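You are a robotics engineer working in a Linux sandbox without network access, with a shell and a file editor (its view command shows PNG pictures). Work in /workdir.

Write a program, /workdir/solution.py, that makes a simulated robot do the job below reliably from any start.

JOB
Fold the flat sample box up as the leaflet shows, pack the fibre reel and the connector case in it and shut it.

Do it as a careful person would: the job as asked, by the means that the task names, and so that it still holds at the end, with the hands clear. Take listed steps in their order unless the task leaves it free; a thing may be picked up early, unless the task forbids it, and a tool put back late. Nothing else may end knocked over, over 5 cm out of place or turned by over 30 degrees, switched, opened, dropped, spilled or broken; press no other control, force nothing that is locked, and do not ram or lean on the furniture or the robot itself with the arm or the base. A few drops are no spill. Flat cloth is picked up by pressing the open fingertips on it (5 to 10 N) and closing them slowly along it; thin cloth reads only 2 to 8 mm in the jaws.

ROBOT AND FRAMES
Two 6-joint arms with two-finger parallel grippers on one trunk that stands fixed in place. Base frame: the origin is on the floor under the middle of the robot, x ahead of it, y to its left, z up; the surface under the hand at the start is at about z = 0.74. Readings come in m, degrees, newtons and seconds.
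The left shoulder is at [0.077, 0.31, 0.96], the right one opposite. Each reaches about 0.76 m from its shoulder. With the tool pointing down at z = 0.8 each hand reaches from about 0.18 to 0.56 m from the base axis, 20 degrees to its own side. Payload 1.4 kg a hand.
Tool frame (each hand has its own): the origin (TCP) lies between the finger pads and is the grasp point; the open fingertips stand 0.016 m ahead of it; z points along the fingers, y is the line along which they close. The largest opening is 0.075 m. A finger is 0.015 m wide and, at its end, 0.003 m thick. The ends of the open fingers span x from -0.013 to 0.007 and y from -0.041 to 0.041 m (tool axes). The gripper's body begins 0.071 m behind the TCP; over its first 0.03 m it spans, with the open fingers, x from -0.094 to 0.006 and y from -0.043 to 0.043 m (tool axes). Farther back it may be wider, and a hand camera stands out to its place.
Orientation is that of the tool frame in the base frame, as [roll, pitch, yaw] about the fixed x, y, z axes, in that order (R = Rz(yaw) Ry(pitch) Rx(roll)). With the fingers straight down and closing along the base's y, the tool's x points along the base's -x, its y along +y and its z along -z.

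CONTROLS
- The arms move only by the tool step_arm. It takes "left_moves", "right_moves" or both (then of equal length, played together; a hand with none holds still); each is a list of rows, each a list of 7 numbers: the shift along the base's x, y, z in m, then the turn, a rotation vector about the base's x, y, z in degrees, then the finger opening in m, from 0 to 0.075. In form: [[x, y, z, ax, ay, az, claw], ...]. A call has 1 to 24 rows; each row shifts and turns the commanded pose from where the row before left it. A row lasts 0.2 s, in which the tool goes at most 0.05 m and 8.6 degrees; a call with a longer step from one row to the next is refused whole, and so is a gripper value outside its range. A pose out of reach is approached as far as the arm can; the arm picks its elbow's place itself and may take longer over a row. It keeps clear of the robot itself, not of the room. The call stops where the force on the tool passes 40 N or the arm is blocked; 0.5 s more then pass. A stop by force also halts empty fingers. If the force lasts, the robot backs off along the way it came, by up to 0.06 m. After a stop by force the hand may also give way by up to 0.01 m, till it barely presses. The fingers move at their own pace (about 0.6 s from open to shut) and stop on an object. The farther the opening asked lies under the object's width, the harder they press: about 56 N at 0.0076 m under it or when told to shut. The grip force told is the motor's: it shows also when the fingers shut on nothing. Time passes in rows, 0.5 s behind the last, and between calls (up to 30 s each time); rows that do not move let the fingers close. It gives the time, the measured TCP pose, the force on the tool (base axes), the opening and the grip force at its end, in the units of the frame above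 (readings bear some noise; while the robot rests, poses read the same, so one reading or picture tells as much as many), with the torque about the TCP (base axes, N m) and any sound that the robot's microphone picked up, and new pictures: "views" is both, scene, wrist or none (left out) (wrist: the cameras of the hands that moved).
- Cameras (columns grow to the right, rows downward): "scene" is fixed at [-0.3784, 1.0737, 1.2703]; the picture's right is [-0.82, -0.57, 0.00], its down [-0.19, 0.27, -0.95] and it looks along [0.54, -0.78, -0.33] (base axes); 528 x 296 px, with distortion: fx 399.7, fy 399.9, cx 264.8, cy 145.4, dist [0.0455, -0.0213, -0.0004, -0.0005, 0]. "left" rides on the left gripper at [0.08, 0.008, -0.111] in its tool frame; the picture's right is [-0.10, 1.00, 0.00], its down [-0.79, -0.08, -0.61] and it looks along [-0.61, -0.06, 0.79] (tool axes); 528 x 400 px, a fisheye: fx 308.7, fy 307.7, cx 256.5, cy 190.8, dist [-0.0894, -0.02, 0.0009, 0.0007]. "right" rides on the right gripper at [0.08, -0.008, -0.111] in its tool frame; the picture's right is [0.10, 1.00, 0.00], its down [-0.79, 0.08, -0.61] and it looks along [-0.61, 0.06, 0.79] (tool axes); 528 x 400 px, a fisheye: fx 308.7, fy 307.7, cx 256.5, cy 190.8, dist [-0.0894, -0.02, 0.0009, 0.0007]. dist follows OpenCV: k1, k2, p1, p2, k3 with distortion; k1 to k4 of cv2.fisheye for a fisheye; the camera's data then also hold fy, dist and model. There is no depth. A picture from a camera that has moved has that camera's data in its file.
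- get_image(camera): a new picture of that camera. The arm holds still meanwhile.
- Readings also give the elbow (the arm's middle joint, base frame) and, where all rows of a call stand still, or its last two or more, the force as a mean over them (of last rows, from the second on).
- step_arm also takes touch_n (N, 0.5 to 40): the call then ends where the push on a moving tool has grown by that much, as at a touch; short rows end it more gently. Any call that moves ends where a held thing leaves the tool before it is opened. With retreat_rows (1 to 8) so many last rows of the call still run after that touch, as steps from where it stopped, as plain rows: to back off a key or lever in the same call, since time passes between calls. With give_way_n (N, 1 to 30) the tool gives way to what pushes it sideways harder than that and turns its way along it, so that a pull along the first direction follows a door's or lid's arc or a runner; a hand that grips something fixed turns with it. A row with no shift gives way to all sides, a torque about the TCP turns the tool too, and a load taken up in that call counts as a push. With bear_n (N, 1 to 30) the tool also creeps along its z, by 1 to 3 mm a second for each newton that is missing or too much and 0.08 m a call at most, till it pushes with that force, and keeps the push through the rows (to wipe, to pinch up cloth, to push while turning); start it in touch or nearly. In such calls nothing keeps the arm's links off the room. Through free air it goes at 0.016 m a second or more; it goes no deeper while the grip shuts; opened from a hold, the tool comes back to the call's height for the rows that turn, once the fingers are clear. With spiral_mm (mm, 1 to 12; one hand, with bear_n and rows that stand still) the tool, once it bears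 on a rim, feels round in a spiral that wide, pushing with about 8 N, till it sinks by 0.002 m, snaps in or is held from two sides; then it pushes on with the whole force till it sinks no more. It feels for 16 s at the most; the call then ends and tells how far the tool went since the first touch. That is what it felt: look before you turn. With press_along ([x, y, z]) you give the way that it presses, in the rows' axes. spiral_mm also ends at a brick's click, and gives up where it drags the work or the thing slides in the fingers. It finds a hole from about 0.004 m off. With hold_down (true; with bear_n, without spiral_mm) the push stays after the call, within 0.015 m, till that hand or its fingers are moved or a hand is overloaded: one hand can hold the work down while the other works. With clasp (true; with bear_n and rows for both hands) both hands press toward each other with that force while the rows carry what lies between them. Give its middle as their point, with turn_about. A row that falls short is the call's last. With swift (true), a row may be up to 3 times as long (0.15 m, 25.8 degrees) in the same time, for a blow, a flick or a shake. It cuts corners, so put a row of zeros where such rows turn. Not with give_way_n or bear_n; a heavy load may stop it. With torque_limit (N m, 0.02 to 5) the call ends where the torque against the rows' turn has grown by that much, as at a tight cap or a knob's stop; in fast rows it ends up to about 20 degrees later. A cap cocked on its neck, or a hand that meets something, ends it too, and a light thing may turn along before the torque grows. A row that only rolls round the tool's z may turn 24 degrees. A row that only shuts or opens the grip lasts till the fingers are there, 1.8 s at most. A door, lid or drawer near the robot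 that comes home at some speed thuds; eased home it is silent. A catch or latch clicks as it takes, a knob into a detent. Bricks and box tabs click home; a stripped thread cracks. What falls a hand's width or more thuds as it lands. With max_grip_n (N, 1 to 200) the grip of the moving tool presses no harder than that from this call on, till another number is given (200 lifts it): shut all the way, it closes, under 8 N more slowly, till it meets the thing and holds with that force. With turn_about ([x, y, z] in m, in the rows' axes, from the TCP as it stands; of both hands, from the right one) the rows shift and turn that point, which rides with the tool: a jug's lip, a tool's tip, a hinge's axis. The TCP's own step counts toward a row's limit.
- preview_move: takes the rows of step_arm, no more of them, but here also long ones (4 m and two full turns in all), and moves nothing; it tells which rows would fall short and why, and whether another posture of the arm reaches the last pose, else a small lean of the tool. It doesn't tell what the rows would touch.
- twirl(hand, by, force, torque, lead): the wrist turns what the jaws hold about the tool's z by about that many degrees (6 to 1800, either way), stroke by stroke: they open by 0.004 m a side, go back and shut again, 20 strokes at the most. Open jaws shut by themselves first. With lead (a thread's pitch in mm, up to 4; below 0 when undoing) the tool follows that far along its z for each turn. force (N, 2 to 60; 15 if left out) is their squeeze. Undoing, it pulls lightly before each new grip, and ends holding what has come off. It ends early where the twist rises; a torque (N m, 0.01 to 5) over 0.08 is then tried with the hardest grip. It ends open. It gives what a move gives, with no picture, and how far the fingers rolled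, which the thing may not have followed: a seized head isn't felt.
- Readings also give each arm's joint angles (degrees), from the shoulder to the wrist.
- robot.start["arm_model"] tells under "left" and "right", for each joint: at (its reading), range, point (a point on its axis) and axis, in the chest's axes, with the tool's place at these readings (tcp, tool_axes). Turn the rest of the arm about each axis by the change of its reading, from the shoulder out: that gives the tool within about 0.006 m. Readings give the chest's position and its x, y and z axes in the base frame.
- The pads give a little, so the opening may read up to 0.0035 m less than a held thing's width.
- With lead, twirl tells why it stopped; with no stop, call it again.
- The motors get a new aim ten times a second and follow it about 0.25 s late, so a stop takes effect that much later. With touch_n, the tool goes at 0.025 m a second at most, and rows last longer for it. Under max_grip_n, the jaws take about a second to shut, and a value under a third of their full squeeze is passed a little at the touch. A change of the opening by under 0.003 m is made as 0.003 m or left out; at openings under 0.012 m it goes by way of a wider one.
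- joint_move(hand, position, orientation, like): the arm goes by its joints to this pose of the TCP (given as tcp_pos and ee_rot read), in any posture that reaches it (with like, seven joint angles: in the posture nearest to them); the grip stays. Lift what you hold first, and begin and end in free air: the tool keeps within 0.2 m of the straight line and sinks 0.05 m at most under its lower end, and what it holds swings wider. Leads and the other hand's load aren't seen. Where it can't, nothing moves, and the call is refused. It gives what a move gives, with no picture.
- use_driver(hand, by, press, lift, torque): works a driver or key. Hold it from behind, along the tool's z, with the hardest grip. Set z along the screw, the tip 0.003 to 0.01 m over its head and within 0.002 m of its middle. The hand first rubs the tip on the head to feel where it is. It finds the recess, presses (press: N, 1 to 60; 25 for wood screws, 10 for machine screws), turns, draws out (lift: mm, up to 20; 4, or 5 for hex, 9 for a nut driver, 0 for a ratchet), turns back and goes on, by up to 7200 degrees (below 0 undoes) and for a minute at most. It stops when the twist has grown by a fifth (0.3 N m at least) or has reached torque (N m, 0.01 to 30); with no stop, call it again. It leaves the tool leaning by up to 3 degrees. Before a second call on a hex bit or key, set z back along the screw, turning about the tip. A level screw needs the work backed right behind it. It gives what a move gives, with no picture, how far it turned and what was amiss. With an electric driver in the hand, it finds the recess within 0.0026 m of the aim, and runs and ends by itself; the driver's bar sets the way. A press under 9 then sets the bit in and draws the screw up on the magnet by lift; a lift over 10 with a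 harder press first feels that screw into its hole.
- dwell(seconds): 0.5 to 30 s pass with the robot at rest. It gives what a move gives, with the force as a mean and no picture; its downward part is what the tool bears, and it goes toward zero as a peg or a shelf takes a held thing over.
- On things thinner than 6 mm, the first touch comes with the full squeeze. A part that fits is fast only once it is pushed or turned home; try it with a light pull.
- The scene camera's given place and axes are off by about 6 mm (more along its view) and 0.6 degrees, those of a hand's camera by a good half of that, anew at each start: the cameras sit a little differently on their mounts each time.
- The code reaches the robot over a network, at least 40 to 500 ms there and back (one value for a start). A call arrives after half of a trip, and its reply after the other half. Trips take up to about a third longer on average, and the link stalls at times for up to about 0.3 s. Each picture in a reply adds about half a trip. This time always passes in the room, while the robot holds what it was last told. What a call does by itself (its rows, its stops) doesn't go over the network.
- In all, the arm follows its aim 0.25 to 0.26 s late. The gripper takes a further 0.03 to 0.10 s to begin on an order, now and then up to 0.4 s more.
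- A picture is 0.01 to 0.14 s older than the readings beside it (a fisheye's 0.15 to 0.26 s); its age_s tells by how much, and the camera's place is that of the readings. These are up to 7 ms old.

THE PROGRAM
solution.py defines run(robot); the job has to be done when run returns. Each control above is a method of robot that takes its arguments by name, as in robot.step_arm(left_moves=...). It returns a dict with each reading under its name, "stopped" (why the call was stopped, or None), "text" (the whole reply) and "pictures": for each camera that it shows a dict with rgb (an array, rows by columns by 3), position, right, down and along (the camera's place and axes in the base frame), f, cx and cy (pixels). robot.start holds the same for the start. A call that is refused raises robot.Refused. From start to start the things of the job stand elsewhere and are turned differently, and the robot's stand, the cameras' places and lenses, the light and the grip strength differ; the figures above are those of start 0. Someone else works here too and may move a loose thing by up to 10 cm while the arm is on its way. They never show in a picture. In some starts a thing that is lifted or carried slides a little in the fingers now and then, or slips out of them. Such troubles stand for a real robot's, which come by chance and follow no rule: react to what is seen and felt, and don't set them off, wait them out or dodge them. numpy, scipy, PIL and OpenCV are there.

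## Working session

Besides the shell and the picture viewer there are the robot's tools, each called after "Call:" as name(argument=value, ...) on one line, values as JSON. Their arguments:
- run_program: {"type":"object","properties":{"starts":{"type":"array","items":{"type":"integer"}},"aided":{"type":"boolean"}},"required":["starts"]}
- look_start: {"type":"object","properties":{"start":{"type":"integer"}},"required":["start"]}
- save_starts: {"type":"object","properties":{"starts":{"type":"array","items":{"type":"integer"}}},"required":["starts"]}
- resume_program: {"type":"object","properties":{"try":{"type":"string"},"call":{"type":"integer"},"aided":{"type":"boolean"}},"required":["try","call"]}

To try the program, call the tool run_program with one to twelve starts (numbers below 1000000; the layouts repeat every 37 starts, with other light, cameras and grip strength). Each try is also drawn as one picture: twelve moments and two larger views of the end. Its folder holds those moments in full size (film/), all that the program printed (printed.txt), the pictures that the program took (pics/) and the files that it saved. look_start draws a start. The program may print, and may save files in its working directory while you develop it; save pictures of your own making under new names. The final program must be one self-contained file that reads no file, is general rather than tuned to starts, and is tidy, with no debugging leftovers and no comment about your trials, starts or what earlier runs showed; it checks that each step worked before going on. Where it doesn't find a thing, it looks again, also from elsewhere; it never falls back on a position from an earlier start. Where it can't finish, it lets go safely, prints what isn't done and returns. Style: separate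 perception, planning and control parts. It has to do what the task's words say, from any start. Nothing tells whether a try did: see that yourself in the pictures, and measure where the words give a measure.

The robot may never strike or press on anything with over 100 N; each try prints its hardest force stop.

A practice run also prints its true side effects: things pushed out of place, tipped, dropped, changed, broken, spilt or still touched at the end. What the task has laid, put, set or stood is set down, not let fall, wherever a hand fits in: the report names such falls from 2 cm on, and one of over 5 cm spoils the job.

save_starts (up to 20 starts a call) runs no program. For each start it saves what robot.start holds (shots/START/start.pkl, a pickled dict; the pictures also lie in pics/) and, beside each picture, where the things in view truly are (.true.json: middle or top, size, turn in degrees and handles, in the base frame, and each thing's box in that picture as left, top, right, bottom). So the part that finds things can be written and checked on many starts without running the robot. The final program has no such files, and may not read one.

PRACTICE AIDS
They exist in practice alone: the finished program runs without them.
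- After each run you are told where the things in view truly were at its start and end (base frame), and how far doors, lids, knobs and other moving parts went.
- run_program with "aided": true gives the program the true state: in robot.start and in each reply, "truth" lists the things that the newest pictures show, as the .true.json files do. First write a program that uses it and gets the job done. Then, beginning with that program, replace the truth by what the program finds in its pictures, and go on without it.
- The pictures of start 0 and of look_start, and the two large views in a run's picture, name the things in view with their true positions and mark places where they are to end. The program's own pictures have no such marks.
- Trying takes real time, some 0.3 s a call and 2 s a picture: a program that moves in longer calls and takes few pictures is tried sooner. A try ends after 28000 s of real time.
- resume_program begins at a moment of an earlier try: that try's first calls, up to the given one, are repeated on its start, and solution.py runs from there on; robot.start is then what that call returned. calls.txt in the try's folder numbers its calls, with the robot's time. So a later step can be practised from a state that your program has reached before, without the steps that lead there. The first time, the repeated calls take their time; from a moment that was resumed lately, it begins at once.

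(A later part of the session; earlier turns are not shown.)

Call:
run_program(starts=[0,1,3,7,9,22], aided=true)

```text
start 0: the program ran to its end; ended at 155 s after 58 calls; force stops 0; side effects: none; picture: runs/085_start0/film.png
truly, at the start (base frame, m): flat sample box middle [0.424, 0.156, 0.741], turned 4.0 degrees; fibre reel middle [0.319, -0.264, 0.753], turned 81.0 degrees; flat sample box inside top [0.424, 0.157, 0.743], turned 4.0 degrees; connector case middle [0.451, -0.255, 0.752], turned -10.0 degrees; flat sample box lid flap middle [0.403, 0.435, 0.741], turned to 0.0 degrees (shut 90.0, open 0.0); flat sample box left lid wing middle [0.312, 0.342, 0.741], turned to 0.0 degrees (shut 90.0, open 0.0); flat sample box lid middle [0.41, 0.346, 0.741], turned to 0.0 degrees (shut 90.0, open 0.0); flat sample box right lid wing middle [0.508, 0.356, 0.741], turned to 0.0 degrees (shut 90.0, open 0.0); flat sample box inner wall middle [0.435, 0.008, 0.741], turned to 0.0 degrees (shut 90.0, open 0.0); flat sample box left front ear middle [0.324, 0.048, 0.741], turned to -0.0 degrees (shut 90.0, open 0.0); flat sample box wall top middle [0.433, 0.033, 0.741], turned to -0.0 degrees (shut 90.0, open 0.0); flat sample box back wall middle [0.417, 0.254, 0.741], turned to -0.0 degrees (shut 90.0, open 0.0); flat sample box left back ear middle [0.309, 0.245, 0.741], turned to 0.0 degrees (shut 90.0, open 0.0); flat sample box front wall middle [0.431, 0.058, 0.741], turned to -0.0 degrees (shut 90.0, open 0.0); flat sample box right back ear middle [0.524, 0.261, 0.741], turned to 0.0 degrees (shut 90.0, open 0.0); leaflet middle [0.651, -0.016, 0.873], turned -94.0 degrees
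truly, at the end (base frame, m): flat sample box middle [0.41, -0.151, 0.742], turned 3.0 degrees; fibre reel middle [0.265, -0.429, 0.753], turned 80.0 degrees; flat sample box inside top [0.41, -0.149, 0.743], turned 3.0 degrees; connector case middle [0.406, -0.431, 0.752], turned -90.0 degrees; flat sample box back wall middle [0.405, -0.053, 0.742], turned to 0.0 degrees (shut 90.0, open 0.0); flat sample box left side middle [0.302, -0.156, 0.742], turned to 0.0 degrees (shut 90.0, open 0.0); flat sample box front wall middle [0.415, -0.249, 0.742], turned to 0.0 degrees (shut 90.0, open 0.0); flat sample box right side middle [0.518, -0.145, 0.742], turned to 0.0 degrees (shut 90.0, open 0.0); flat sample box inner wall middle [0.418, -0.298, 0.742], turned to 0.0 degrees (shut 90.0, open 0.0); flat sample box left back ear middle [0.297, -0.059, 0.742], turned to 0.0 degrees (shut 90.0, open 0.0); flat sample box wall top middle [0.416, -0.274, 0.742], turned to 0.0 degrees (shut 90.0, open 0.0); flat sample box right back ear middle [0.513, -0.048, 0.742], turned to 0.0 degrees (shut 90.0, open 0.0); flat sample box left front ear middle [0.307, -0.256, 0.742], turned to 0.0 degrees (shut 90.0, open 0.0); flat sample box right front ear middle [0.523, -0.245, 0.742], turned to 0.0 degrees (shut 90.0, open 0.0); flat sample box lid middle [0.4, 0.04, 0.742], turned to -0.0 degrees (shut 90.0, open 0.0); flat sample box left lid wing middle [0.302, 0.038, 0.742], turned to 0.0 degrees (shut 90.0, open 0.0)
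truly, parts that move: flat sample box lid flap turns from 90 (shut) to 0 (open) degrees: 0 at the start, 0 to 0 on the way, 0 at the end; flat sample box left lid wing turns from 90 (shut) to 0 (open) degrees: 0 at the start, 0 to 0 on the way, 0 at the end; flat sample box lid turns from 90 (shut) to 0 (open) degrees: 0 at the start, 0 to 0 on the way, -0 at the end; flat sample box right lid wing turns from 90 (shut) to 0 (open) degrees: 0 at the start, 0 to 0 on the way, 0 at the end; flat sample box inner wall turns from 90 (shut) to 0 (open) degrees: 0 at the start, 0 to 0 on the way, 0 at the end; flat sample box left front ear turns from 90 (shut) to 0 (open) degrees: -0 at the start, -0 to -0 on the way, 0 at the end; flat sample box wall top turns from 90 (shut) to 0 (open) degrees: -0 at the start, -0 to -0 on the way, 0 at the end; flat sample box back wall turns from 90 (shut) to 0 (open) degrees: -0 at the start, -0 to -0 on the way, 0 at the end
0:31 1:52 Traceback (most recent call last):
  File "/workdir/dev/sol.py", line 392, in outline
    outline = PANELS[name][3]
              ~~~~~~^^^^^^
KeyError: None
 bad 0 real 140 cpu 10

[58] end [ 0.41  -0.151] 2.9 tilt 0

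start 1: the program ran to its end; ended at 106 s after 44 calls; force stops 0; side effects: none; picture: runs/085_start1/film.png
truly, at the start (base frame, m): flat sample box middle [0.434, 0.067, 0.741], turned -3.0 degrees; fibre reel middle [0.481, -0.137, 0.753], turned -35.0 degrees; flat sample box inside top [0.435, 0.068, 0.743], turned -3.0 degrees; connector case middle [0.465, -0.249, 0.752], turned 51.0 degrees; flat sample box left side middle [0.326, 0.072, 0.741], turned to 0.0 degrees (shut 90.0, open 0.0); flat sample box left back ear middle [0.332, 0.17, 0.741], turned to 0.0 degrees (shut 90.0, open 0.0); flat sample box back wall middle [0.44, 0.165, 0.741], turned to -0.0 degrees (shut 90.0, open 0.0); flat sample box left front ear middle [0.321, -0.028, 0.741], turned to -0.0 degrees (shut 90.0, open 0.0); flat sample box left lid wing middle [0.347, 0.266, 0.741], turned to 0.0 degrees (shut 90.0, open 0.0); flat sample box front wall middle [0.429, -0.032, 0.741], turned to -0.0 degrees (shut 90.0, open 0.0); flat sample box lid middle [0.445, 0.258, 0.741], turned to 0.0 degrees (shut 90.0, open 0.0); flat sample box wall top middle [0.428, -0.056, 0.741], turned to -0.0 degrees (shut 90.0, open 0.0); flat sample box inner wall middle [0.427, -0.081, 0.741], turned to 0.0 degrees (shut 90.0, open 0.0); flat sample box right side middle [0.542, 0.061, 0.741], turned to 0.0 degrees (shut 90.0, open 0.0); flat sample box right back ear middle [0.547, 0.158, 0.741], turned to 0.0 degrees (shut 90.0, open 0.0); flat sample box lid flap middle [0.449, 0.346, 0.741], turned to 0.0 degrees (shut 90.0, open 0.0)
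truly, at the end (base frame, m): flat sample box middle [0.434, 0.067, 0.741], turned -3.0 degrees; fibre reel middle [0.481, -0.137, 0.753], turned -35.0 degrees; flat sample box inside top [0.435, 0.068, 0.743], turned -3.0 degrees; connector case middle [0.414, -0.433, 0.752], turned 1.0 degrees; flat sample box left lid wing middle [0.347, 0.266, 0.741], turned to 0.0 degrees (shut 90.0, open 0.0); flat sample box lid flap middle [0.449, 0.346, 0.741], turned to 0.0 degrees (shut 90.0, open 0.0); flat sample box lid middle [0.445, 0.258, 0.741], turned to 0.0 degrees (shut 90.0, open 0.0); flat sample box left back ear middle [0.332, 0.17, 0.741], turned to 0.0 degrees (shut 90.0, open 0.0); flat sample box back wall middle [0.44, 0.165, 0.741], turned to -0.0 degrees (shut 90.0, open 0.0); flat sample box right lid wing middle [0.543, 0.255, 0.741], turned to 0.0 degrees (shut 90.0, open 0.0); flat sample box left side middle [0.326, 0.072, 0.741], turned to 0.0 degrees (shut 90.0, open 0.0); flat sample box inner wall middle [0.427, -0.081, 0.741], turned to 0.0 degrees (shut 90.0, open 0.0); flat sample box right back ear middle [0.547, 0.158, 0.741], turned to 0.0 degrees (shut 90.0, open 0.0); flat sample box wall top middle [0.428, -0.056, 0.741], turned to -0.0 degrees (shut 90.0, open 0.0); flat sample box front wall middle [0.429, -0.032, 0.741], turned to -0.0 degrees (shut 90.0, open 0.0); flat sample box right front ear middle [0.537, -0.039, 0.741], turned to -0.0 degrees (shut 90.0, open 0.0)
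truly, parts that move: flat sample box left side turns from 90 (shut) to 0 (open) degrees: 0 at the start, 0 to 0 on the way, 0 at the end; flat sample box left back ear turns from 90 (shut) to 0 (open) degrees: 0 at the start, 0 to 0 on the way, 0 at the end; flat sample box back wall turns from 90 (shut) to 0 (open) degrees: -0 at the start, -0 to -0 on the way, -0 at the end; flat sample box left front ear turns from 90 (shut) to 0 (open) degrees: -0 at the start, -0 to -0 on the way, -0 at the end; flat sample box left lid wing turns from 90 (shut) to 0 (open) degrees: 0 at the start, 0 to 0 on the way, 0 at the end; flat sample box front wall turns from 90 (shut) to 0 (open) degrees: -0 at the start, -0 to -0 on the way, -0 at the end; flat sample box lid turns from 90 (shut) to 0 (open) degrees: 0 at the start, 0 to 0 on the way, 0 at the end; flat sample box wall top turns from 90 (shut) to 0 (open) degrees: -0 at the start, -0 to -0 on the way, -0 at the end
0:32 Traceback (most recent call last):
  File "/workdir/dev/sol.py", line 2629, in transfer
    raise Trouble(f"the {item.name} is out of reach")
sol.Trouble: the reel is out of reach
 bad 0 real 85 cpu 9

[44] end [0.434 0.067] -2.9 tilt 0

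start 3: the program ran to its end; ended at 229 s after 88 calls; force stops 0; side effects: none; picture: runs/085_start3/film.png
truly, at the start (base frame, m): flat sample box middle [0.349, 0.071, 0.741], turned 168.0 degrees; fibre reel middle [0.336, -0.325, 0.753], turned -23.0 degrees; flat sample box inside top [0.349, 0.069, 0.743], turned 168.0 degrees; connector case middle [0.425, -0.292, 0.752], turned -67.0 degrees; flat sample box right side middle [0.243, 0.093, 0.741], turned to 0.0 degrees (shut 90.0, open 0.0); flat sample box right back ear middle [0.224, -0.003, 0.741], turned to 0.0 degrees (shut 90.0, open 0.0); flat sample box back wall middle [0.329, -0.025, 0.741], turned to -0.0 degrees (shut 90.0, open 0.0); flat sample box right lid wing middle [0.213, -0.099, 0.741], turned to 0.0 degrees (shut 90.0, open 0.0); flat sample box right front ear middle [0.264, 0.191, 0.741], turned to -0.0 degrees (shut 90.0, open 0.0); flat sample box lid middle [0.31, -0.116, 0.741], turned to 0.0 degrees (shut 90.0, open 0.0); flat sample box front wall middle [0.369, 0.167, 0.741], turned to -0.0 degrees (shut 90.0, open 0.0); flat sample box wall top middle [0.374, 0.191, 0.741], turned to -0.0 degrees (shut 90.0, open 0.0); flat sample box left side middle [0.455, 0.049, 0.741], turned to 0.0 degrees (shut 90.0, open 0.0); flat sample box left back ear middle [0.435, -0.047, 0.741], turned to 0.0 degrees (shut 90.0, open 0.0); flat sample box inner wall middle [0.379, 0.215, 0.741], turned to 0.0 degrees (shut 90.0, open 0.0); flat sample box left lid wing middle [0.406, -0.139, 0.741], turned to 0.0 degrees (shut 90.0, open 0.0)
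truly, at the end (base frame, m): flat sample box middle [0.427, 0.144, 0.742], turned 170.0 degrees; fibre reel middle [0.254, -0.425, 0.753], turned -21.0 degrees; flat sample box inside top [0.426, 0.142, 0.743], turned 170.0 degrees; connector case middle [0.39, -0.457, 0.752], turned -90.0 degrees; flat sample box back wall middle [0.409, 0.047, 0.741], turned to -0.0 degrees (shut 90.0, open 0.0); flat sample box left side middle [0.533, 0.124, 0.742], turned to 0.0 degrees (shut 90.0, open 0.0); flat sample box left back ear middle [0.515, 0.028, 0.742], turned to 0.1 degrees (shut 90.0, open 0.0); flat sample box right side middle [0.32, 0.163, 0.742], turned to 0.0 degrees (shut 90.0, open 0.0); flat sample box right back ear middle [0.303, 0.067, 0.742], turned to 0.0 degrees (shut 90.0, open 0.0); flat sample box lid middle [0.393, -0.039, 0.769], turned to 22.5 degrees (shut 90.0, open 0.0); flat sample box front wall middle [0.444, 0.24, 0.742], turned to 0.0 degrees (shut 90.0, open 0.0); flat sample box left lid wing middle [0.489, -0.059, 0.77], turned to 0.0 degrees (shut 90.0, open 0.0); flat sample box right lid wing middle [0.296, -0.024, 0.77], turned to 0.0 degrees (shut 90.0, open 0.0); flat sample box wall top middle [0.449, 0.265, 0.742], turned to 0.0 degrees (shut 90.0, open 0.0); flat sample box left front ear middle [0.551, 0.223, 0.742], turned to 0.0 degrees (shut 90.0, open 0.0); flat sample box right front ear middle [0.339, 0.262, 0.742], turned to 0.0 degrees (shut 90.0, open 0.0)
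truly, parts that move: flat sample box right side turns from 90 (shut) to 0 (open) degrees: 0 at the start, 0 to 0 on the way, 0 at the end; flat sample box right back ear turns from 90 (shut) to 0 (open) degrees: 0 at the start, 0 to 0 on the way, 0 at the end; flat sample box back wall turns from 90 (shut) to 0 (open) degrees: -0 at the start, -0.1 to -0 on the way, -0 at the end; flat sample box right lid wing turns from 90 (shut) to 0 (open) degrees: 0 at the start, 0 to 0 on the way, 0 at the end; flat sample box right front ear turns from 90 (shut) to 0 (open) degrees: -0 at the start, -0 to -0 on the way, 0 at the end; flat sample box lid turns from 90 (shut) to 0 (open) degrees: 0 at the start, 0 to 63.5 on the way, 22.5 at the end; flat sample box front wall turns from 90 (shut) to 0 (open) degrees: -0 at the start, -0 to -0 on the way, 0 at the end; flat sample box wall top turns from 90 (shut) to 0 (open) degrees: -0 at the start, -0 to -0 on the way, 0 at the end
0:32 1:55 2:82 Traceback (most recent call last):
  File "/workdir/dev/sol.py", line 392, in outline
    outline = PANELS[name][3]
              ~~~~~~^^^^^^
KeyError: None
 bad 0 real 231 cpu 16

[88] end lid=22 flap=2 [0.427 0.144] 169.7 tilt 0

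start 7: the program ran to its end; ended at 163 s after 66 calls; force stops 0; side effects: none; picture: runs/085_start7/film.png
truly, at the start (base frame, m): flat sample box middle [0.384, 0.244, 0.741], turned 12.0 degrees; fibre reel middle [0.393, -0.212, 0.753], turned 149.0 degrees; flat sample box inside top [0.383, 0.245, 0.743], turned 12.0 degrees; connector case middle [0.425, -0.035, 0.752], turned -72.0 degrees; flat sample box left side middle [0.278, 0.22, 0.741], turned to 0.0 degrees (shut 90.0, open 0.0); flat sample box left back ear middle [0.257, 0.316, 0.741], turned to 0.0 degrees (shut 90.0, open 0.0); flat sample box back wall middle [0.362, 0.34, 0.741], turned to -0.0 degrees (shut 90.0, open 0.0); flat sample box left front ear middle [0.3, 0.122, 0.741], turned to -0.0 degrees (shut 90.0, open 0.0); flat sample box left lid wing middle [0.246, 0.412, 0.741], turned to 0.0 degrees (shut 90.0, open 0.0); flat sample box front wall middle [0.405, 0.148, 0.741], turned to -0.0 degrees (shut 90.0, open 0.0); flat sample box lid middle [0.342, 0.43, 0.741], turned to 0.0 degrees (shut 90.0, open 0.0); flat sample box wall top middle [0.41, 0.123, 0.741], turned to -0.0 degrees (shut 90.0, open 0.0); flat sample box right side middle [0.489, 0.267, 0.741], turned to 0.0 degrees (shut 90.0, open 0.0); flat sample box right back ear middle [0.468, 0.362, 0.741], turned to 0.0 degrees (shut 90.0, open 0.0); flat sample box inner wall middle [0.415, 0.099, 0.741], turned to 0.0 degrees (shut 90.0, open 0.0); flat sample box right lid wing middle [0.438, 0.454, 0.741], turned to 0.0 degrees (shut 90.0, open 0.0)
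truly, at the end (base frame, m): flat sample box middle [0.361, -0.025, 0.742], turned 12.0 degrees; fibre reel middle [0.276, -0.431, 0.753], turned 149.0 degrees; flat sample box inside top [0.361, -0.024, 0.743], turned 12.0 degrees; connector case middle [0.416, -0.434, 0.752], turned -90.0 degrees; flat sample box back wall middle [0.34, 0.071, 0.742], turned to -0.0 degrees (shut 90.0, open 0.0); flat sample box left side middle [0.255, -0.048, 0.742], turned to 0.0 degrees (shut 90.0, open 0.0); flat sample box right side middle [0.467, -0.002, 0.742], turned to 0.0 degrees (shut 90.0, open 0.0); flat sample box left back ear middle [0.235, 0.047, 0.742], turned to 0.0 degrees (shut 90.0, open 0.0); flat sample box front wall middle [0.382, -0.121, 0.742], turned to 0.0 degrees (shut 90.0, open 0.0); flat sample box right back ear middle [0.446, 0.093, 0.742], turned to 0.0 degrees (shut 90.0, open 0.0); flat sample box wall top middle [0.387, -0.146, 0.742], turned to 0.0 degrees (shut 90.0, open 0.0); flat sample box lid middle [0.321, 0.162, 0.741], turned to 0.0 degrees (shut 90.0, open 0.0); flat sample box left front ear middle [0.277, -0.146, 0.742], turned to 0.0 degrees (shut 90.0, open 0.0); flat sample box right front ear middle [0.488, -0.101, 0.742], turned to 0.0 degrees (shut 90.0, open 0.0); flat sample box inner wall middle [0.392, -0.17, 0.742], turned to -0.0 degrees (shut 90.0, open 0.0); flat sample box left lid wing middle [0.224, 0.144, 0.742], turned to 0.0 degrees (shut 90.0, open 0.0)
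truly, parts that move: flat sample box left side turns from 90 (shut) to 0 (open) degrees: 0 at the start, 0 to 0 on the way, 0 at the end; flat sample box left back ear turns from 90 (shut) to 0 (open) degrees: 0 at the start, 0 to 0 on the way, 0 at the end; flat sample box back wall turns from 90 (shut) to 0 (open) degrees: -0 at the start, -0 to -0 on the way, -0 at the end; flat sample box left front ear turns from 90 (shut) to 0 (open) degrees: -0 at the start, -0 to -0 on the way, 0 at the end; flat sample box left lid wing turns from 90 (shut) to 0 (open) degrees: 0 at the start, 0 to 0 on the way, 0 at the end; flat sample box front wall turns from 90 (shut) to 0 (open) degrees: -0 at the start, -0 to -0 on the way, 0 at the end; flat sample box lid turns from 90 (shut) to 0 (open) degrees: 0 at the start, 0 to 0 on the way, 0 at the end; flat sample box wall top turns from 90 (shut) to 0 (open) degrees: -0 at the start, -0 to -0 on the way, 0 at the end
0:31 1:60 Traceback (most recent call last):
  File "/workdir/dev/sol.py", line 392, in outline
    outline = PANELS[name][3]
              ~~~~~~^^^^^^
KeyError: None
 bad 0 real 151 cpu 13

[66] end [ 0.361 -0.025] 12.1 tilt 0

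start 9: the program ran to its end; ended at 112 s after 45 calls; force stops 0; side effects: none; picture: runs/085_start9/film.png
truly, at the start (base frame, m): flat sample box middle [0.511, 0.176, 0.741], turned 168.0 degrees; fibre reel middle [0.597, -0.164, 0.753], turned -137.0 degrees; flat sample box inside top [0.511, 0.174, 0.743], turned 168.0 degrees; connector case middle [0.399, -0.227, 0.752], turned -126.0 degrees; flat sample box right side middle [0.405, 0.198, 0.741], turned to 0.0 degrees (shut 90.0, open 0.0); flat sample box right back ear middle [0.385, 0.103, 0.741], turned to 0.0 degrees (shut 90.0, open 0.0); flat sample box right front ear middle [0.426, 0.296, 0.741], turned to -0.0 degrees (shut 90.0, open 0.0); flat sample box back wall middle [0.491, 0.08, 0.741], turned to -0.0 degrees (shut 90.0, open 0.0); flat sample box right lid wing middle [0.375, 0.006, 0.741], turned to 0.0 degrees (shut 90.0, open 0.0); flat sample box front wall middle [0.531, 0.272, 0.741], turned to -0.0 degrees (shut 90.0, open 0.0); flat sample box wall top middle [0.537, 0.297, 0.741], turned to -0.0 degrees (shut 90.0, open 0.0); flat sample box inner wall middle [0.542, 0.32, 0.741], turned to 0.0 degrees (shut 90.0, open 0.0); flat sample box lid middle [0.472, -0.011, 0.741], turned to 0.0 degrees (shut 90.0, open 0.0); flat sample box left side middle [0.617, 0.154, 0.741], turned to 0.0 degrees (shut 90.0, open 0.0); flat sample box left back ear middle [0.597, 0.058, 0.741], turned to 0.0 degrees (shut 90.0, open 0.0); flat sample box left front ear middle [0.638, 0.252, 0.741], turned to -0.0 degrees (shut 90.0, open 0.0)
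truly, at the end (base frame, m): flat sample box middle [0.511, 0.176, 0.741], turned 168.0 degrees; fibre reel middle [0.597, -0.164, 0.753], turned -137.0 degrees; flat sample box inside top [0.511, 0.174, 0.743], turned 168.0 degrees; connector case middle [0.474, -0.427, 0.752], turned 180.0 degrees; flat sample box right front ear middle [0.426, 0.296, 0.741], turned to -0.0 degrees (shut 90.0, open 0.0); flat sample box right side middle [0.405, 0.198, 0.741], turned to 0.0 degrees (shut 90.0, open 0.0); flat sample box inner wall middle [0.542, 0.32, 0.741], turned to 0.0 degrees (shut 90.0, open 0.0); flat sample box wall top middle [0.537, 0.297, 0.741], turned to -0.0 degrees (shut 90.0, open 0.0); flat sample box front wall middle [0.531, 0.272, 0.741], turned to -0.0 degrees (shut 90.0, open 0.0); flat sample box lid flap middle [0.453, -0.098, 0.741], turned to 0.0 degrees (shut 90.0, open 0.0); flat sample box right back ear middle [0.385, 0.103, 0.741], turned to 0.0 degrees (shut 90.0, open 0.0); flat sample box left front ear middle [0.638, 0.252, 0.741], turned to -0.0 degrees (shut 90.0, open 0.0); flat sample box back wall middle [0.491, 0.08, 0.741], turned to -0.0 degrees (shut 90.0, open 0.0); flat sample box left lid wing middle [0.567, -0.034, 0.741], turned to 0.0 degrees (shut 90.0, open 0.0); flat sample box lid middle [0.472, -0.011, 0.741], turned to 0.0 degrees (shut 90.0, open 0.0); flat sample box left side middle [0.617, 0.154, 0.741], turned to 0.0 degrees (shut 90.0, open 0.0)
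truly, parts that move: flat sample box right side turns from 90 (shut) to 0 (open) degrees: 0 at the start, 0 to 0 on the way, 0 at the end; flat sample box right back ear turns from 90 (shut) to 0 (open) degrees: 0 at the start, 0 to 0 on the way, 0 at the end; flat sample box right front ear turns from 90 (shut) to 0 (open) degrees: -0 at the start, -0 to -0 on the way, -0 at the end; flat sample box back wall turns from 90 (shut) to 0 (open) degrees: -0 at the start, -0 to -0 on the way, -0 at the end; flat sample box right lid wing turns from 90 (shut) to 0 (open) degrees: 0 at the start, 0 to 0 on the way, 0 at the end; flat sample box front wall turns from 90 (shut) to 0 (open) degrees: -0 at the start, -0 to -0 on the way, -0 at the end; flat sample box wall top turns from 90 (shut) to 0 (open) degrees: -0 at the start, -0 to -0 on the way, -0 at the end; flat sample box inner wall turns from 90 (shut) to 0 (open) degrees: 0 at the start, 0 to 0 on the way, 0 at the end
0:35 Traceback (most recent call last):
  File "/workdir/dev/sol.py", line 2629, in transfer
    raise Trouble(f"the {item.name} is out of reach")
sol.Trouble: the reel is out of reach
 bad 0 real 91 cpu 9

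[45] end [0.511 0.176] 167.9 tilt 0

start 22: the program ran to its end; ended at 196 s after 81 calls; force stops 0; side effects: sample box back is still touched; picture: runs/085_start22/film.png
truly, at the start (base frame, m): flat sample box middle [0.478, 0.09, 0.741], turned 3.0 degrees; fibre reel middle [0.488, -0.15, 0.753], turned -32.0 degrees; flat sample box inside top [0.478, 0.092, 0.743], turned 3.0 degrees; connector case middle [0.416, -0.366, 0.752], turned -14.0 degrees; flat sample box left lid wing middle [0.369, 0.279, 0.741], turned to 0.0 degrees (shut 90.0, open 0.0); flat sample box lid flap middle [0.463, 0.37, 0.741], turned to 0.0 degrees (shut 90.0, open 0.0); flat sample box lid middle [0.468, 0.281, 0.741], turned to 0.0 degrees (shut 90.0, open 0.0); flat sample box left back ear middle [0.365, 0.182, 0.741], turned to 0.0 degrees (shut 90.0, open 0.0); flat sample box back wall middle [0.473, 0.188, 0.741], turned to -0.0 degrees (shut 90.0, open 0.0); flat sample box right lid wing middle [0.566, 0.289, 0.741], turned to 0.0 degrees (shut 90.0, open 0.0)
truly, at the end (base frame, m): flat sample box middle [0.478, 0.091, 0.742], turned 3.0 degrees; fibre reel middle [0.368, -0.403, 0.753], turned -34.0 degrees; flat sample box inside top [0.478, 0.093, 0.743], turned 3.0 degrees; connector case middle [0.472, -0.466, 0.752], turned -91.0 degrees; flat sample box back wall middle [0.473, 0.189, 0.741], turned to -0.0 degrees (shut 90.0, open 0.0); flat sample box left back ear middle [0.365, 0.183, 0.742], turned to 0.0 degrees (shut 90.0, open 0.0); flat sample box lid middle [0.469, 0.275, 0.772], turned to 25.4 degrees (shut 90.0, open 0.0); flat sample box left lid wing middle [0.371, 0.273, 0.773], turned to 0.0 degrees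 (shut 90.0, open 0.0); flat sample box left side middle [0.37, 0.086, 0.742], turned to 0.0 degrees (shut 90.0, open 0.0); flat sample box right back ear middle [0.581, 0.194, 0.742], turned to 0.0 degrees (shut 90.0, open 0.0); flat sample box right lid wing middle [0.567, 0.282, 0.773], turned to 0.0 degrees (shut 90.0, open 0.0); flat sample box lid flap middle [0.465, 0.355, 0.81], turned to 1.5 degrees (shut 90.0, open 0.0); flat sample box right side middle [0.586, 0.096, 0.742], turned to -0.0 degrees (shut 90.0, open 0.0); flat sample box front wall middle [0.483, -0.007, 0.742], turned to -0.0 degrees (shut 90.0, open 0.0); flat sample box left front ear middle [0.375, -0.015, 0.742], turned to -0.0 degrees (shut 90.0, open 0.0); flat sample box wall top middle [0.484, -0.032, 0.742], turned to -0.0 degrees (shut 90.0, open 0.0)
truly, parts that move: flat sample box left lid wing turns from 90 (shut) to 0 (open) degrees: 0 at the start, 0 to 0 on the way, 0 at the end; flat sample box lid flap turns from 90 (shut) to 0 (open) degrees: 0 at the start, 0 to 2.4 on the way, 1.5 at the end; flat sample box lid turns from 90 (shut) to 0 (open) degrees: 0 at the start, 0 to 62 on the way, 25.4 at the end; flat sample box left back ear turns from 90 (shut) to 0 (open) degrees: 0 at the start, 0 to 0 on the way, 0 at the end; flat sample box back wall turns from 90 (shut) to 0 (open) degrees: -0 at the start, -0 to -0 on the way, -0 at the end; flat sample box right lid wing turns from 90 (shut) to 0 (open) degrees: 0 at the start, 0 to 0 on the way, 0 at the end; flat sample box inner wall turns from 90 (shut) to 0 (open) degrees: 0 at the start, 0 to 0 on the way, 0 at the end; flat sample box left front ear turns from 90 (shut) to 0 (open) degrees: -0 at the start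, -0 to -0 on the way, -0 at the end
0:31 1:56 2:81 Traceback (most recent call last):
  File "/workdir/dev/sol.py", line 2518, in planned
    raise Trouble(f"the hands cannot get at the {kind(name)}")
sol.Trouble: the hands cannot get at the side
 bad 0 real 193 cpu 12

[81] end lid=25 flap=2 [0.478 0.091] 2.8 tilt 0
```

```bash
cd /workdir; cat src/60_plan.py src/64_steps.py
```

```text
# ---------------------------------------------------------------------------
# Planning
# ---------------------------------------------------------------------------

HOVER = 0.06        # height from which the hands come down on their work
AMPLE = 0.015       # leeway beyond which more is of no use


def stance(camera_side, lean=0, roll=0):
    """Tool orientation, fingers down. camera_side is the heading of the tool's x in degrees;
    lean tips the hand toward its camera, roll toward its +y finger."""
    return rz(camera_side) @ rx(180) @ ry(-lean) @ rx(roll)


def tilted(direction, angle, camera_side):
    """Tool orientation with the hand tipped by an angle toward a heading."""
    return turn(rz(direction)[:, 1], np.radians(angle)) @ stance(camera_side)


def placed(point, rotation, at=(0, 0, TIP)):
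    """Tool pose that puts its point `at` on a point."""
    return frame(np.asarray(point) - rotation @ at, rotation)


def lowest_corner(rotation):
    """The point of the shut fingertips that meets a level surface."""
    corners = np.array(list(product((-0.005, 0.007), (-0.003, 0.003), [TIP])))
    weights = np.exp(-(corners - corners[0]) @ rotation[2] / 0.0004)
    return weights @ corners / weights.sum()


def other(hand):
    return HANDS[hand == "left"]


def rest_pose(hand):
    return frame((0.31, 0.38 if hand == "left" else -0.38, 0.93), stance(180))


class Room:
    """Frames on the table's near edge and on the leaflet's foot, with x pointing away from the robot."""

    def __init__(self, edge, leaflet):
        self.edge, self.leaflet = edge, leaflet

    def inside(self, point):
        """How far a point lies inside the table's edge."""
        return (point - self.edge[:3, 3]) @ self.edge[:3, 0]

    def leaflet_gap(self, balls):
        x, y, z = apply(inv(self.leaflet), balls[:, :3]).T
        sides = np.array([0.47 * z - 0.88 * x, abs(y) - 0.215, z - 0.27])
        return (norm(np.maximum(sides, 0), axis=0) + np.minimum(sides.max(0), 0) - balls[:, 3]).min()


class Item:
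    """A thing to be packed: a block or a disc at a pose on the table."""

    SIZES = {"reel": np.array([0.054, 0.054, 0.026]), "case": np.array([0.081, 0.047, 0.024])}

    def __init__(self, name, pose):
        self.name, self.pose, self.size = name, pose, self.SIZES[name]

    def gap(self, balls):
        local = carried(inv(self.pose), balls)
        return gap_to_block(local, self.size * (-0.5, -0.5, 0), self.size * (0.5, 0.5, 1))

    def balls(self, pose):
        """Balls that fill the item at a pose."""
        if self.name == "reel":
            spots = [0.015 * rz(angle)[:2, 0] for angle in range(0, 360, 60)]
        else:
            spots = product((-0.031, -0.01, 0.01, 0.031), (-0.014, 0.014))
        return carried(pose, np.array([(x, y, 0.012, 0.012) for x, y in spots]))

    def gap_to_outline(self, points):
        """Distance in plan to the convex outline of some points."""
        borders = ConvexHull(points[:, :2]).equations
        reach = 0.027 if self.name == "reel" else abs(borders[:, :2] @ self.pose[:2, :2]) @ self.size[:2] / 2
        return (borders[:, :2] @ self.pose[:2, 3] + borders[:, 2] - reach).max()


class Reach:
    """What one hand would do at some goals: its leeway and the room that its arm would take."""

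    def __init__(self, hand, leeway, balls=None, sent=None, share=1.0, stretch=0.0):
        self.hand, self.leeway, self.balls, self.sent = hand, leeway, balls, sent
        self.share, self.stretch = share, stretch

    def leeway_to(self, reach):
        return min(gap_between(self.balls, reach.balls) - 0.008, gap_between(self.sent, reach.sent) - 0.02)


class Planner:
    """Chooses stances and ways that keep clear of the robot, the room and the box."""

    def __init__(self, rig, room, box):
        self.rig, self.room, self.box = rig, room, box
        self.items = {}

    def leeway(self, balls, sent, box, touched):
        gaps = [min(gap_to_block(sent, *block) for block in BODY_BLOCKS) - 0.02,
                self.room.leaflet_gap(balls) - 0.012,
                (balls[BULK, 2] - balls[BULK, 3]).min() - TABLE_Z - 0.004,
                box.gap(balls[BULK]), 2 * box.gap(balls[FINGERS], touched)]
        gaps += [item.gap(balls) for name, item in self.items.items() if name not in touched]
        return min(gaps)

    def reach(self, hand, goals, box=None, touched=()):
        """Judge goals for one hand; `touched` names what its fingers are meant to meet."""
        model, leeway, share = self.rig.model(hand), 1.0, 1.0
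        joints = []
        for goal in goals:
            joints.append(model.joints(goal.pose))
            leeway = min(leeway, 0.0015 * (joint_room(joints[-1]) - 2))
            if leeway < 0:
                return Reach(hand, leeway - 0.05)
        for goal in goals[:1] + goals[1:][-1:]:
            leeway = min(leeway, 0.003 * (joint_room(model.joints(frame(HOVER * UP) @ goal.pose)) - 1))
        balls, guarded = [], []
        for goal, q in zip(goals, joints):
            strain, given = strain_for(hand, q, goal.wrench)
            balls.append(model.hull(q, goal.width))
            sent = hull(hand, q + strain, goal.width)
            guarded += [sent[GUARDED], balls[-1][GUARDED]]
            leeway = min(leeway, 0.003 * joint_room(q + strain),
                         self.leeway(balls[-1], sent, goal.box or box or self.box, touched))
            share = min(share, given)
        stretch = max(0, 60 - np.degrees(min(q[2] for q in joints)))
        return Reach(hand, leeway, np.concatenate(balls), np.concatenate(guarded), share, stretch)

    def parked(self, hand):
        """The room that a hand takes where it is."""
        servo = self.rig.servos[hand]
        balls = self.rig.model(hand).hull(servo.q, servo.width)
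        sent = hull(hand, servo.q + servo.strain, servo.width)
        return Reach(hand, 1.0, balls, np.r_[balls[GUARDED], sent[GUARDED]])

    @staticmethod
    def worth(reach, cost, beside=None):
        leeway = reach.leeway
        if beside is not None and leeway > -0.02:
            leeway = min(leeway, reach.leeway_to(beside))
        return min(leeway, AMPLE) + 3 * min(leeway, 0) - cost

    def ranked(self, hand, options, box=None, touched=(), beside=None):
        """Options (anything with key goals and a cost) as (worth, option, reach), best first."""
        judged = [(option, self.reach(hand, option.keys(), box, touched)) for option in options]
        ranking = [(self.worth(reach, option.cost + 0.03 * (1 - reach.share) + option.FINE * reach.stretch, beside),
                    option, reach) for option, reach in judged]
        return sorted(ranking, key=lambda entry: -entry[0])

    def best_pair(self, firsts, seconds, cost=lambda a, b: 0):
        """The best two options, one from each ranking, that can be carried out side by side."""
        best = (-np.inf, None, None)
        for worth_a, a, reach_a in firsts:
            for worth_b, b, reach_b in seconds:
                bound = min(worth_a, worth_b) + 0.3 * max(worth_a, worth_b) - cost(a, b)
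                if bound > best[0] and reach_a.balls is not None and reach_b.balls is not None:
                    apart = reach_a.leeway_to(reach_b)
                    worth = bound + min(apart - AMPLE, 0) + 3 * min(apart, 0)
                    if worth > best[0]:
                        best = (worth, a, b)
        return best

    def viewpoints(self, hand, focus, groups, stances):
        """Poses from which a hand's camera looks at a focus, as (share seen of some groups of points,
        goal, joint angles). A stance is (camera side, lean, roll, distance)."""
        rig, beside, found = self.rig, self.parked(other(hand)), []
        lens = rig.first_pictures[hand]
        for camera, lean, roll, distance in stances:
            goal = Goal(placed(focus, stance(camera, lean, roll), (-0.008, 0, distance)), rig.servos[hand].width)
            q = rig.model(hand).joints(goal.pose)
            if joint_room(q) < 4:
                continue
            balls = rig.model(hand).hull(q, goal.width)
            if min(self.leeway(balls, balls, self.box, ()), Reach(hand, 1, balls, balls[GUARDED]).leeway_to(beside)) < 0.012:
                continue
            view = inv(rig.camera(hand, q))
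            balls = carried(view, np.r_[balls, beside.balls])
            balls = balls[norm(balls[:, :3], axis=1) > balls[:, 3] + 0.03]
            shares = []
            for points in groups:
                points = apply(view, points)
                along = balls[:, :3] @ (points / norm(points, axis=1)[:, None]).T
                hit = (along > 0) & ((balls[:, :3] ** 2).sum(1)[:, None] - along ** 2 < balls[:, 3:] ** 2)
                shares.append((lens.shows(lens.project(points), 8) & ~(hit & (along < norm(points, axis=1))).any(0)).mean())
            found.append((np.mean(shares), goal, q))
        return found

    def route(self, hand, end, width):
        """Joint angles by way of which a hand gets to the angles `end`, and the leeway that they lack."""
        model, start = self.rig.model(hand), self.rig.servos[hand].aim
        beside = self.parked(other(hand))

        def raised(q, height):
            pose = model.tool(q)
            inward = np.r_[sided(hand, frame(JOINT_POINTS[0]))[:2, 3] - pose[:2, 3], 0]
            higher = [model.joints(frame(height * UP + share * inward) @ pose) for share in (0, 0.07, 0.15)]
            return next((angles for angles in higher if joint_room(angles) > 1), q)

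        def free(q):
            balls = model.hull(q, width)
            here = Reach(hand, 1.0, balls, balls[GUARDED])
            return min(self.leeway(balls, balls, self.box, ()), self.box.gap(balls), here.leeway_to(beside),
                       (balls[FINGERS, 2] - balls[FINGERS, 3]).min() - TABLE_Z)

        def lack(way):
            joints = spread_out([start, *way, end], np.radians(4))
            tips = np.array([model.tool(q)[:3, 3] for q in joints])
            wanted = np.minimum(ends + 0.25 * cdist(tips, tips[[0, -1]]) - 0.003, 0.02).min(1)
            return max(need - free(q) for need, q in zip(wanted, joints))

        ends = np.array([free(start), free(end)])
        rest = model.joints(rest_pose(hand))
        ways = [[]] + [[raised(start, height), raised(end, height)] for height in (0.05, 0.11, 0.17)]
        for height in (0.04, 0.12):
            first, last = raised(start, height), raised(end, height)
            ways += [[first, np.r_[first[:5], last[5]], last], [first, np.r_[last[:5], first[5]], last],
                     [first, np.r_[rest[:5], first[5]], np.r_[rest[:5], last[5]], last]]
        best = ([], np.inf)
        for way in ways:
            best = min(best, (way + [end], lack(way)), key=lambda entry: entry[1])
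            if best[1] <= 0:
                break
        return best[0], max(best[1], -ends[1])


def spread_out(points, step):
    """Points along a polyline, at most a step apart in every coordinate."""
    legs = [np.linspace(a, b, int(abs(b - a).max() / step) + 2)[1:] for a, b in zip(points, points[1:])]
    return np.concatenate([points[:1], *legs])


GOOD = 0.012            # worth of a plan that needs no bettering


class Plan:
    """A stroke of one hand, with the hold that the other hand keeps meanwhile."""

    def __init__(self, worth=-1.0, stroke=None, hold=None):
        self.worth, self.stroke, self.hold = worth, stroke, hold
        self.rock = self.horn = None

    def spring(self, box):
        """Tell the holds on the lid how far it stands off the table until they press it."""
        for hold in (self.rock, self.hold):
            local = apply(inv(box.rocked().pose @ box.motions["lid"]), hold.spot) if hold else (0, 0)
            if local[1] > LID_Y:
                hold.sprung = box.on("lid", *local[:2]) - hold.spot
        return self


class Tactics:
    """Plans the steps of the folding: which hand does what, and where the box has to lie for it."""

    def __init__(self, planner):
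        self.planner = planner

    def together(self, box, strokes, touched, spots, press, slack, present=None, hands=HANDS, held=("lid",)):
        """The best stroke and hold, by either hand; `slack` is how far aside the hold may be."""
        planner, best = self.planner, Plan()
        spots = [spot for spot in spots if planner.room.inside(spot) > 0.02]

        def cost(stroke, hold):
            return 0.3 * max(0, abs(apply(inv(stroke.crease), hold.spot)[1]) - slack)

        for hand in hands:
            firsts = planner.ranked(hand, strokes(hand), box, touched)[:8]
            if firsts and 1.3 * firsts[0][0] > best.worth and firsts[0][0] > -0.02 and spots:
                seconds = planner.ranked(other(hand), Hold.options(other(hand), spots, press), box, held)[:30]
                if present and present.hand != hand:
                    seconds += [(worth + 0.004, *rest) for worth, *rest in planner.ranked(other(hand), [present], box, held)]
                best = max(best, Plan(*planner.best_pair(firsts, seconds, cost)), key=lambda plan: plan.worth)
        return best

    def level_stroke(self, way, box, name, touched, slack, present, spots=None, press=15.0, hands=HANDS, **details):
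        length, width, alongs, levers, asides = FOLDS[kind(name)]
        spots = spots or [apply(box.crease(name, aside), (lever, 0, CARD / 2)) for lever in levers for aside in asides]

        def strokes(hand):
            return [option for along in alongs
                    for option in way.options(hand, box.crease(name, along), length, CREASE_MOMENT * width, **details)]

        return self.together(box, strokes, touched, spots, press, slack, present, hands)

    def prise(self, box, name, present=None):
        plan = self.level_stroke(Prise, box, name, ["lid", "flap"], 0.015, present, press=14)
        if plan.stroke and self.planner.room.inside(apply(plan.stroke.crease, (-plan.stroke.length, 0, 0))) < 0.025:
            return Plan()
        return plan

    def lift(self, box, name, present=None):
        return self.level_stroke(Lift, box, name, ["lid", "flap"], 0.05, present)

    def pinch(self, box, name, present=None):
        """A pinch. A panel of the floor is first raised off the table by a press on the lid.
        The front wall is taken by the inner wall, and the floor is held while it is turned up."""
        length, _, alongs, levers, asides = FOLDS[kind(name)]
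        panel, root, touched = ("inner", 0.0498, ["rim", "inner"]) if name == "front" else (name, 0, [])
        rocks = PANELS[name][0] == "floor"
        lying = box.sagged().rocked() if rocks else box

        def strokes(hand):
            return [option for along in alongs for option in Pinch.options(
                hand, box.crease(panel, along), length - root,
                start=box.angle(panel), root=root, rocking=lying.pose @ inv(box.pose))]

        if not rocks:
            return max((Plan(*self.planner.ranked(hand, strokes(hand), box, [name, "lid"])[0][:2]) for hand in HANDS),
                       key=lambda plan: plan.worth)
        hands = ["right" if box.pose[1, 1] > 0 else "left"]
        spots = [lying.on("lid", x, y) for x in (-0.04, 0, 0.04) for y in (0.16, 0.19)]
        plan = self.together(box, strokes, [name] + touched, spots, 6, 1.0, None, hands)
        plan.rock, plan.hold = plan.hold, None
        if plan.stroke and root:
            hand, spots = plan.rock.hand, [box.point(x, y) for x in asides for y in (-0.01, 0.02)]
            beside = self.planner.reach(plan.stroke.hand, plan.stroke.keys()[3:], box, [name] + touched)
            worth, plan.hold, _ = self.planner.ranked(hand, Hold.options(hand, spots, 12), box, ["lid"], beside)[0]
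            plan.worth = min(plan.worth, worth + 0.004)
        return plan.spring(box)

    @staticmethod
    def laid(box, name):
        """The box as it lies when the parent of a panel is pressed onto the table."""
        return box.sagged().rocked() if PANELS[name][0] == "lid" else box

    def sweep(self, box, name, present=None):
        touched = [name] + [child for child, panel in PANELS.items() if panel[0] == name]
        return self.level_stroke(Sweep, self.laid(box, name), name, touched, 0.09, present).spring(box)

    def roll(self, box, name, present=None):
        spots = [box.point(x, y) for x in (-0.035, 0, 0.035) for y in (0.03, 0.05)]
        touched = ["front", "rim", "inner", ("front ear", 1), ("front ear", -1)]
        return self.level_stroke(Roll, box, name, touched, 0.06, present, spots, 12)

    def lid_strokes(self, way, hand, box):
        _, width, alongs, _, _ = FOLDS["back"]
        length = WALL + 0.005 if way is Raise else 0.085
        return [option for along in alongs for option in way.options(
            hand, box.crease("back", along), length, CREASE_MOMENT * width, box=box)]

    def raise_back(self, box, name, present=None):
        spots = [box.point(x, y) for x in (-0.035, 0, 0.035) for y in (-0.015, 0.01)]
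        return self.together(box.folded({"back": 90, "lid": 35}), lambda hand: self.lid_strokes(Raise, hand, box),
                             BACK_PARTS + SIDES, spots, 13, 0.09, present, held=[])

    def shut(self, box, name, present=None):
        planner, hand = self.planner, "left" if box.pose[1, 1] > 0 else "right"
        if box.angle("back") < 20:
            box = box.folded({"back": 35, "lid": 32})
        horns = [option for along in (0, -0.025, 0.025) for option in Shoehorn.options(other(hand), box.crease("back", along))]
        worth, stroke, horn = planner.best_pair(
            planner.ranked(hand, self.lid_strokes(Shut, hand, box), box, BACK_PARTS + SIDES)[:10],
            planner.ranked(other(hand), horns, box, FRONT_PARTS + BACK_PARTS)[:10],
            lambda a, b: 0.15 * norm(a.crease[:3, 3] - b.crease[:3, 3]) + 0.05 * abs(apply(inv(box.pose), b.crease[:3, 3])[0]))
        plan = Plan(max(worth, -1), stroke, horn and horn.hold())
        plan.horn = horn
        return plan

    def tuck(self, box, name, present=None):
        crease = box.folded({("side", name[1]): 85}).crease(name, -0.012 * name[1])
        spots = [box.point(x, y) for x in (-0.04, 0.04) for y in [-0.04, 0.04] + [-0.145] * (box.angle("front") < 5)]
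        spots += [box.point(x, 0.1) for x in (-0.04, 0.04) if box.angle("back") < 5]
        return self.together(box, lambda hand: Tuck.options(hand, crease, 0.04, CREASE_MOMENT * 0.038),
                             [name, ("side", name[1])], spots, 12, 1.0, present)

    def worth(self, box, steps, enough):
        """The worth of the poorest of some steps (planning method, panel), if it is above `enough`."""
        least = 1.0
        for method, name in steps:
            least = min(least, method(box, name).worth)
            if least <= enough:
                break
        return least

    def clearance(self, box):
        """How far the box keeps from the leaflet and the robot."""
        points = np.pad(box.corners(), ((0, 0), (0, 1)))
        gaps = [self.planner.room.leaflet_gap(points), gap_to_block(points, *BODY_BLOCKS[1])]
        high = points[points[:, 2] > TABLE_Z + 0.03]
        gaps += [gap_to_block(high, BODY_BLOCKS[0][0] - 0.03 * UP, BODY_BLOCKS[0][1])] if len(high) else []
        return min(gaps)

    def room_for(self, box):
        """How far the box keeps from all things around and from falling off the table."""
        room, corners = self.planner.room, box.corners()
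        gaps = [self.clearance(box), room.inside(box.middle()) - 0.03]
        return min(gaps + [item.gap_to_outline(corners) for item in self.planner.items.values()])

    def way_to(self, box, pose):
        """Poses of the box on its way to another pose."""
        middle = frame(apply(inv(box.pose), box.middle()) * (1, 1, 0))
        count = int(max(norm(pose[:3, 3] - box.pose[:3, 3]) / 0.02,
                        np.degrees(abs(wrap(heading(pose) - heading(box.pose)))) / 5)) + 2
        return [blend(box.pose @ middle, pose @ middle, t) @ inv(middle) for t in np.linspace(0, 1, count)]

    @staticmethod
    def walls(box):
        """The walls by which the box can be taken."""
        walls = [("side", s) for s in (1, -1) if 35 < box.angle(("side", s)) < 110]
        return walls + ["front"] * (box.angle("rim") + box.angle("inner") > 160)

    def mover(self, box, pose):
        """The best way to bring the box to a pose: by a standing wall if there is one, else by dragging."""
        planner, poses = self.planner, self.way_to(box, pose)
        walls = self.walls(box)
        clear = min(self.room_for(box.at(on_way)) for on_way in poses)
        if clear < min(0.012, self.room_for(box) - 0.003):
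            return -1.0, None
        ranking = []
        for hand in HANDS:
            if walls:
                options = [option for wall in walls for option in Carry.options(hand, box, wall, poses)]
            else:
                spots = [box.point(0, y) for y in (0.05, 0, 0.095)]
                spots = [spot for spot in spots if min(map(planner.room.inside, (spot, spot + pose[:3, 3] - box.pose[:3, 3]))) > 0.02]
                options = Drag.options(hand, spots, pose[:3, 3] - box.pose[:3, 3])
            ranking += self.carries(hand, options, box)[:1]
        return max(ranking, key=lambda entry: entry[0], default=(-1.0, None))[:2]

    def carries(self, hand, options, box):
        return self.planner.ranked(hand, options, box, SIDES + ["front", "rim", "inner"])

    def square(self, box, name, present=None):
        """A grip on a wall that sets it upright."""
        ranking = [self.carries(hand, Carry.options(hand, box, name, [box.pose]), box)[0] for hand in HANDS]
        return Plan(*max(ranking, key=lambda entry: entry[0])[:2])

    def place_for(self, box, steps, focus):
        """Where the box should lie for some steps, as the move that brings it there (None to stay)."""
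        best = (self.worth(box, steps, -1) + 0.002 + min(0, self.room_for(box) - 0.01), None)
        yaw = heading(box.pose)
        yaws = [np.pi * round(yaw / np.pi) + np.radians(off) for off in (0, 22, -22, 45, -45)] if self.walls(box) else [yaw]
        poses = [on_table(x, y, yaw) @ frame((-focus[0], -focus[1], 0))
                 for yaw in yaws for x in np.arange(0.29, 0.5, 0.03) for y in (-0.12, -0.05, 0.02, 0.09, 0.16, 0.23)]

        def effort(pose):
            x, y, _ = apply(pose, (*focus, 0))
            return (0.01 * norm(pose[:3, 3] - box.pose[:3, 3]) + 0.02 * np.hypot(x - 0.38, 0.5 * (y - 0.02))
                    + 0.005 * abs(np.sin(heading(pose))))

        for pose in sorted(poses, key=effort):
            if best[0] > GOOD - effort(pose):
                break
            room = self.room_for(box.at(pose))
            if room > 0.012:
                loss = effort(pose) + 0.3 * max(0, 0.03 - room)
                worth = self.worth(box.at(pose), steps, best[0] + loss) - loss
                if worth > best[0]:
                    ease, move = self.mover(box, pose)
                    if min(worth, ease + 0.004) > best[0]:
                        best = (min(worth, ease + 0.004), move)
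        return best

    def transfer(self, item, targets):
        """The best way to bring an item to one of some (pose, cost) targets; None if there is none."""
        planner, ranking = self.planner, []
        for hand in HANDS:
            grasps = [Transfer(hand, item, grasp, item.pose, cost) for grasp, cost in Transfer.grasps(item)]
            grasps = [entry[1] for entry in planner.ranked(hand, grasps, None, [item.name])[:8] if entry[0] > -0.03]
            options = [Transfer(hand, item, each.grasp, target, each.cost + cost) for each in grasps for target, cost in targets]
            ranking += planner.ranked(hand, options, None, [item.name])[:12]
        best = (-0.06, None)
        vias = [None] + [self.planner.box.point(*(0.17 * rz(angle)[:2, 0]), 0) for angle in range(0, 360, 45)]
        for worth, move, _ in sorted(ranking, key=lambda entry: -entry[0]):
            for via in vias:
                if worth > best[0] + 0.004:
                    cost, way = self.carrying_way(move, via, worth - best[0])
                    if way:
                        best, move.way = (worth - cost, move), way
        return best[1]

    def carrying_way(self, move, via, limit):
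        """Poses on which an item is carried as low as can be, and their cost; no poses if that passes a limit."""
        planner, item, model = self.planner, move.item, self.planner.rig.model(move.hand)
        ends = [item.pose[:3, 3] * (1, 1, 0), move.target[:3, 3] * (1, 1, 0)]
        points = spread_out(np.array(ends[:1] + [via * (1, 1, 0)] + ends[1:] if via is not None else ends), 0.015)
        poses = [frame(point + TABLE_Z * UP, blend(item.pose, move.target, t)[:3, :3])
                 for point, t in zip(points, np.linspace(0, 1, len(points)))]

        def clear(pose, height):
            q = model.joints(move.goal(pose, 0, height).pose)
            hand, load = model.hull(q, item.size[1]), item.balls(frame(height * UP) @ pose)
            gaps = [planner.leeway(hand, hand, planner.box, [item.name]), planner.box.gap(load), planner.room.leaflet_gap(load)]
            return joint_room(q) > 1 and min(gaps + [each.gap(load) for each in planner.items.values() if each is not item]) > 0.004

        heights, cost = [], 0.0 if via is None else 0.002
        for pose in poses:
            heights.append(next((height for height in (0.014, 0.04, 0.056, 0.09, 0.13, 0.18) if clear(pose, height)), 9))
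            cost += 0.02 * max(0, heights[-1] - 0.056) + 0.002 * (planner.room.inside(pose[:3, 3]) < 0.02)
            if cost > limit:
                return cost, []
        heights = maximum_filter1d(heights, 5)
        joints = np.array([model.joints(move.goal(pose, 0, height).pose) for pose, height in zip(poses, heights)])
        if min(map(joint_room, joints)) < 0.5 or abs(np.diff(joints, axis=0)).max() > 1.0:
            return cost, []
        return cost, [frame(height * UP) @ pose for pose, height in zip(poses, heights)]
```

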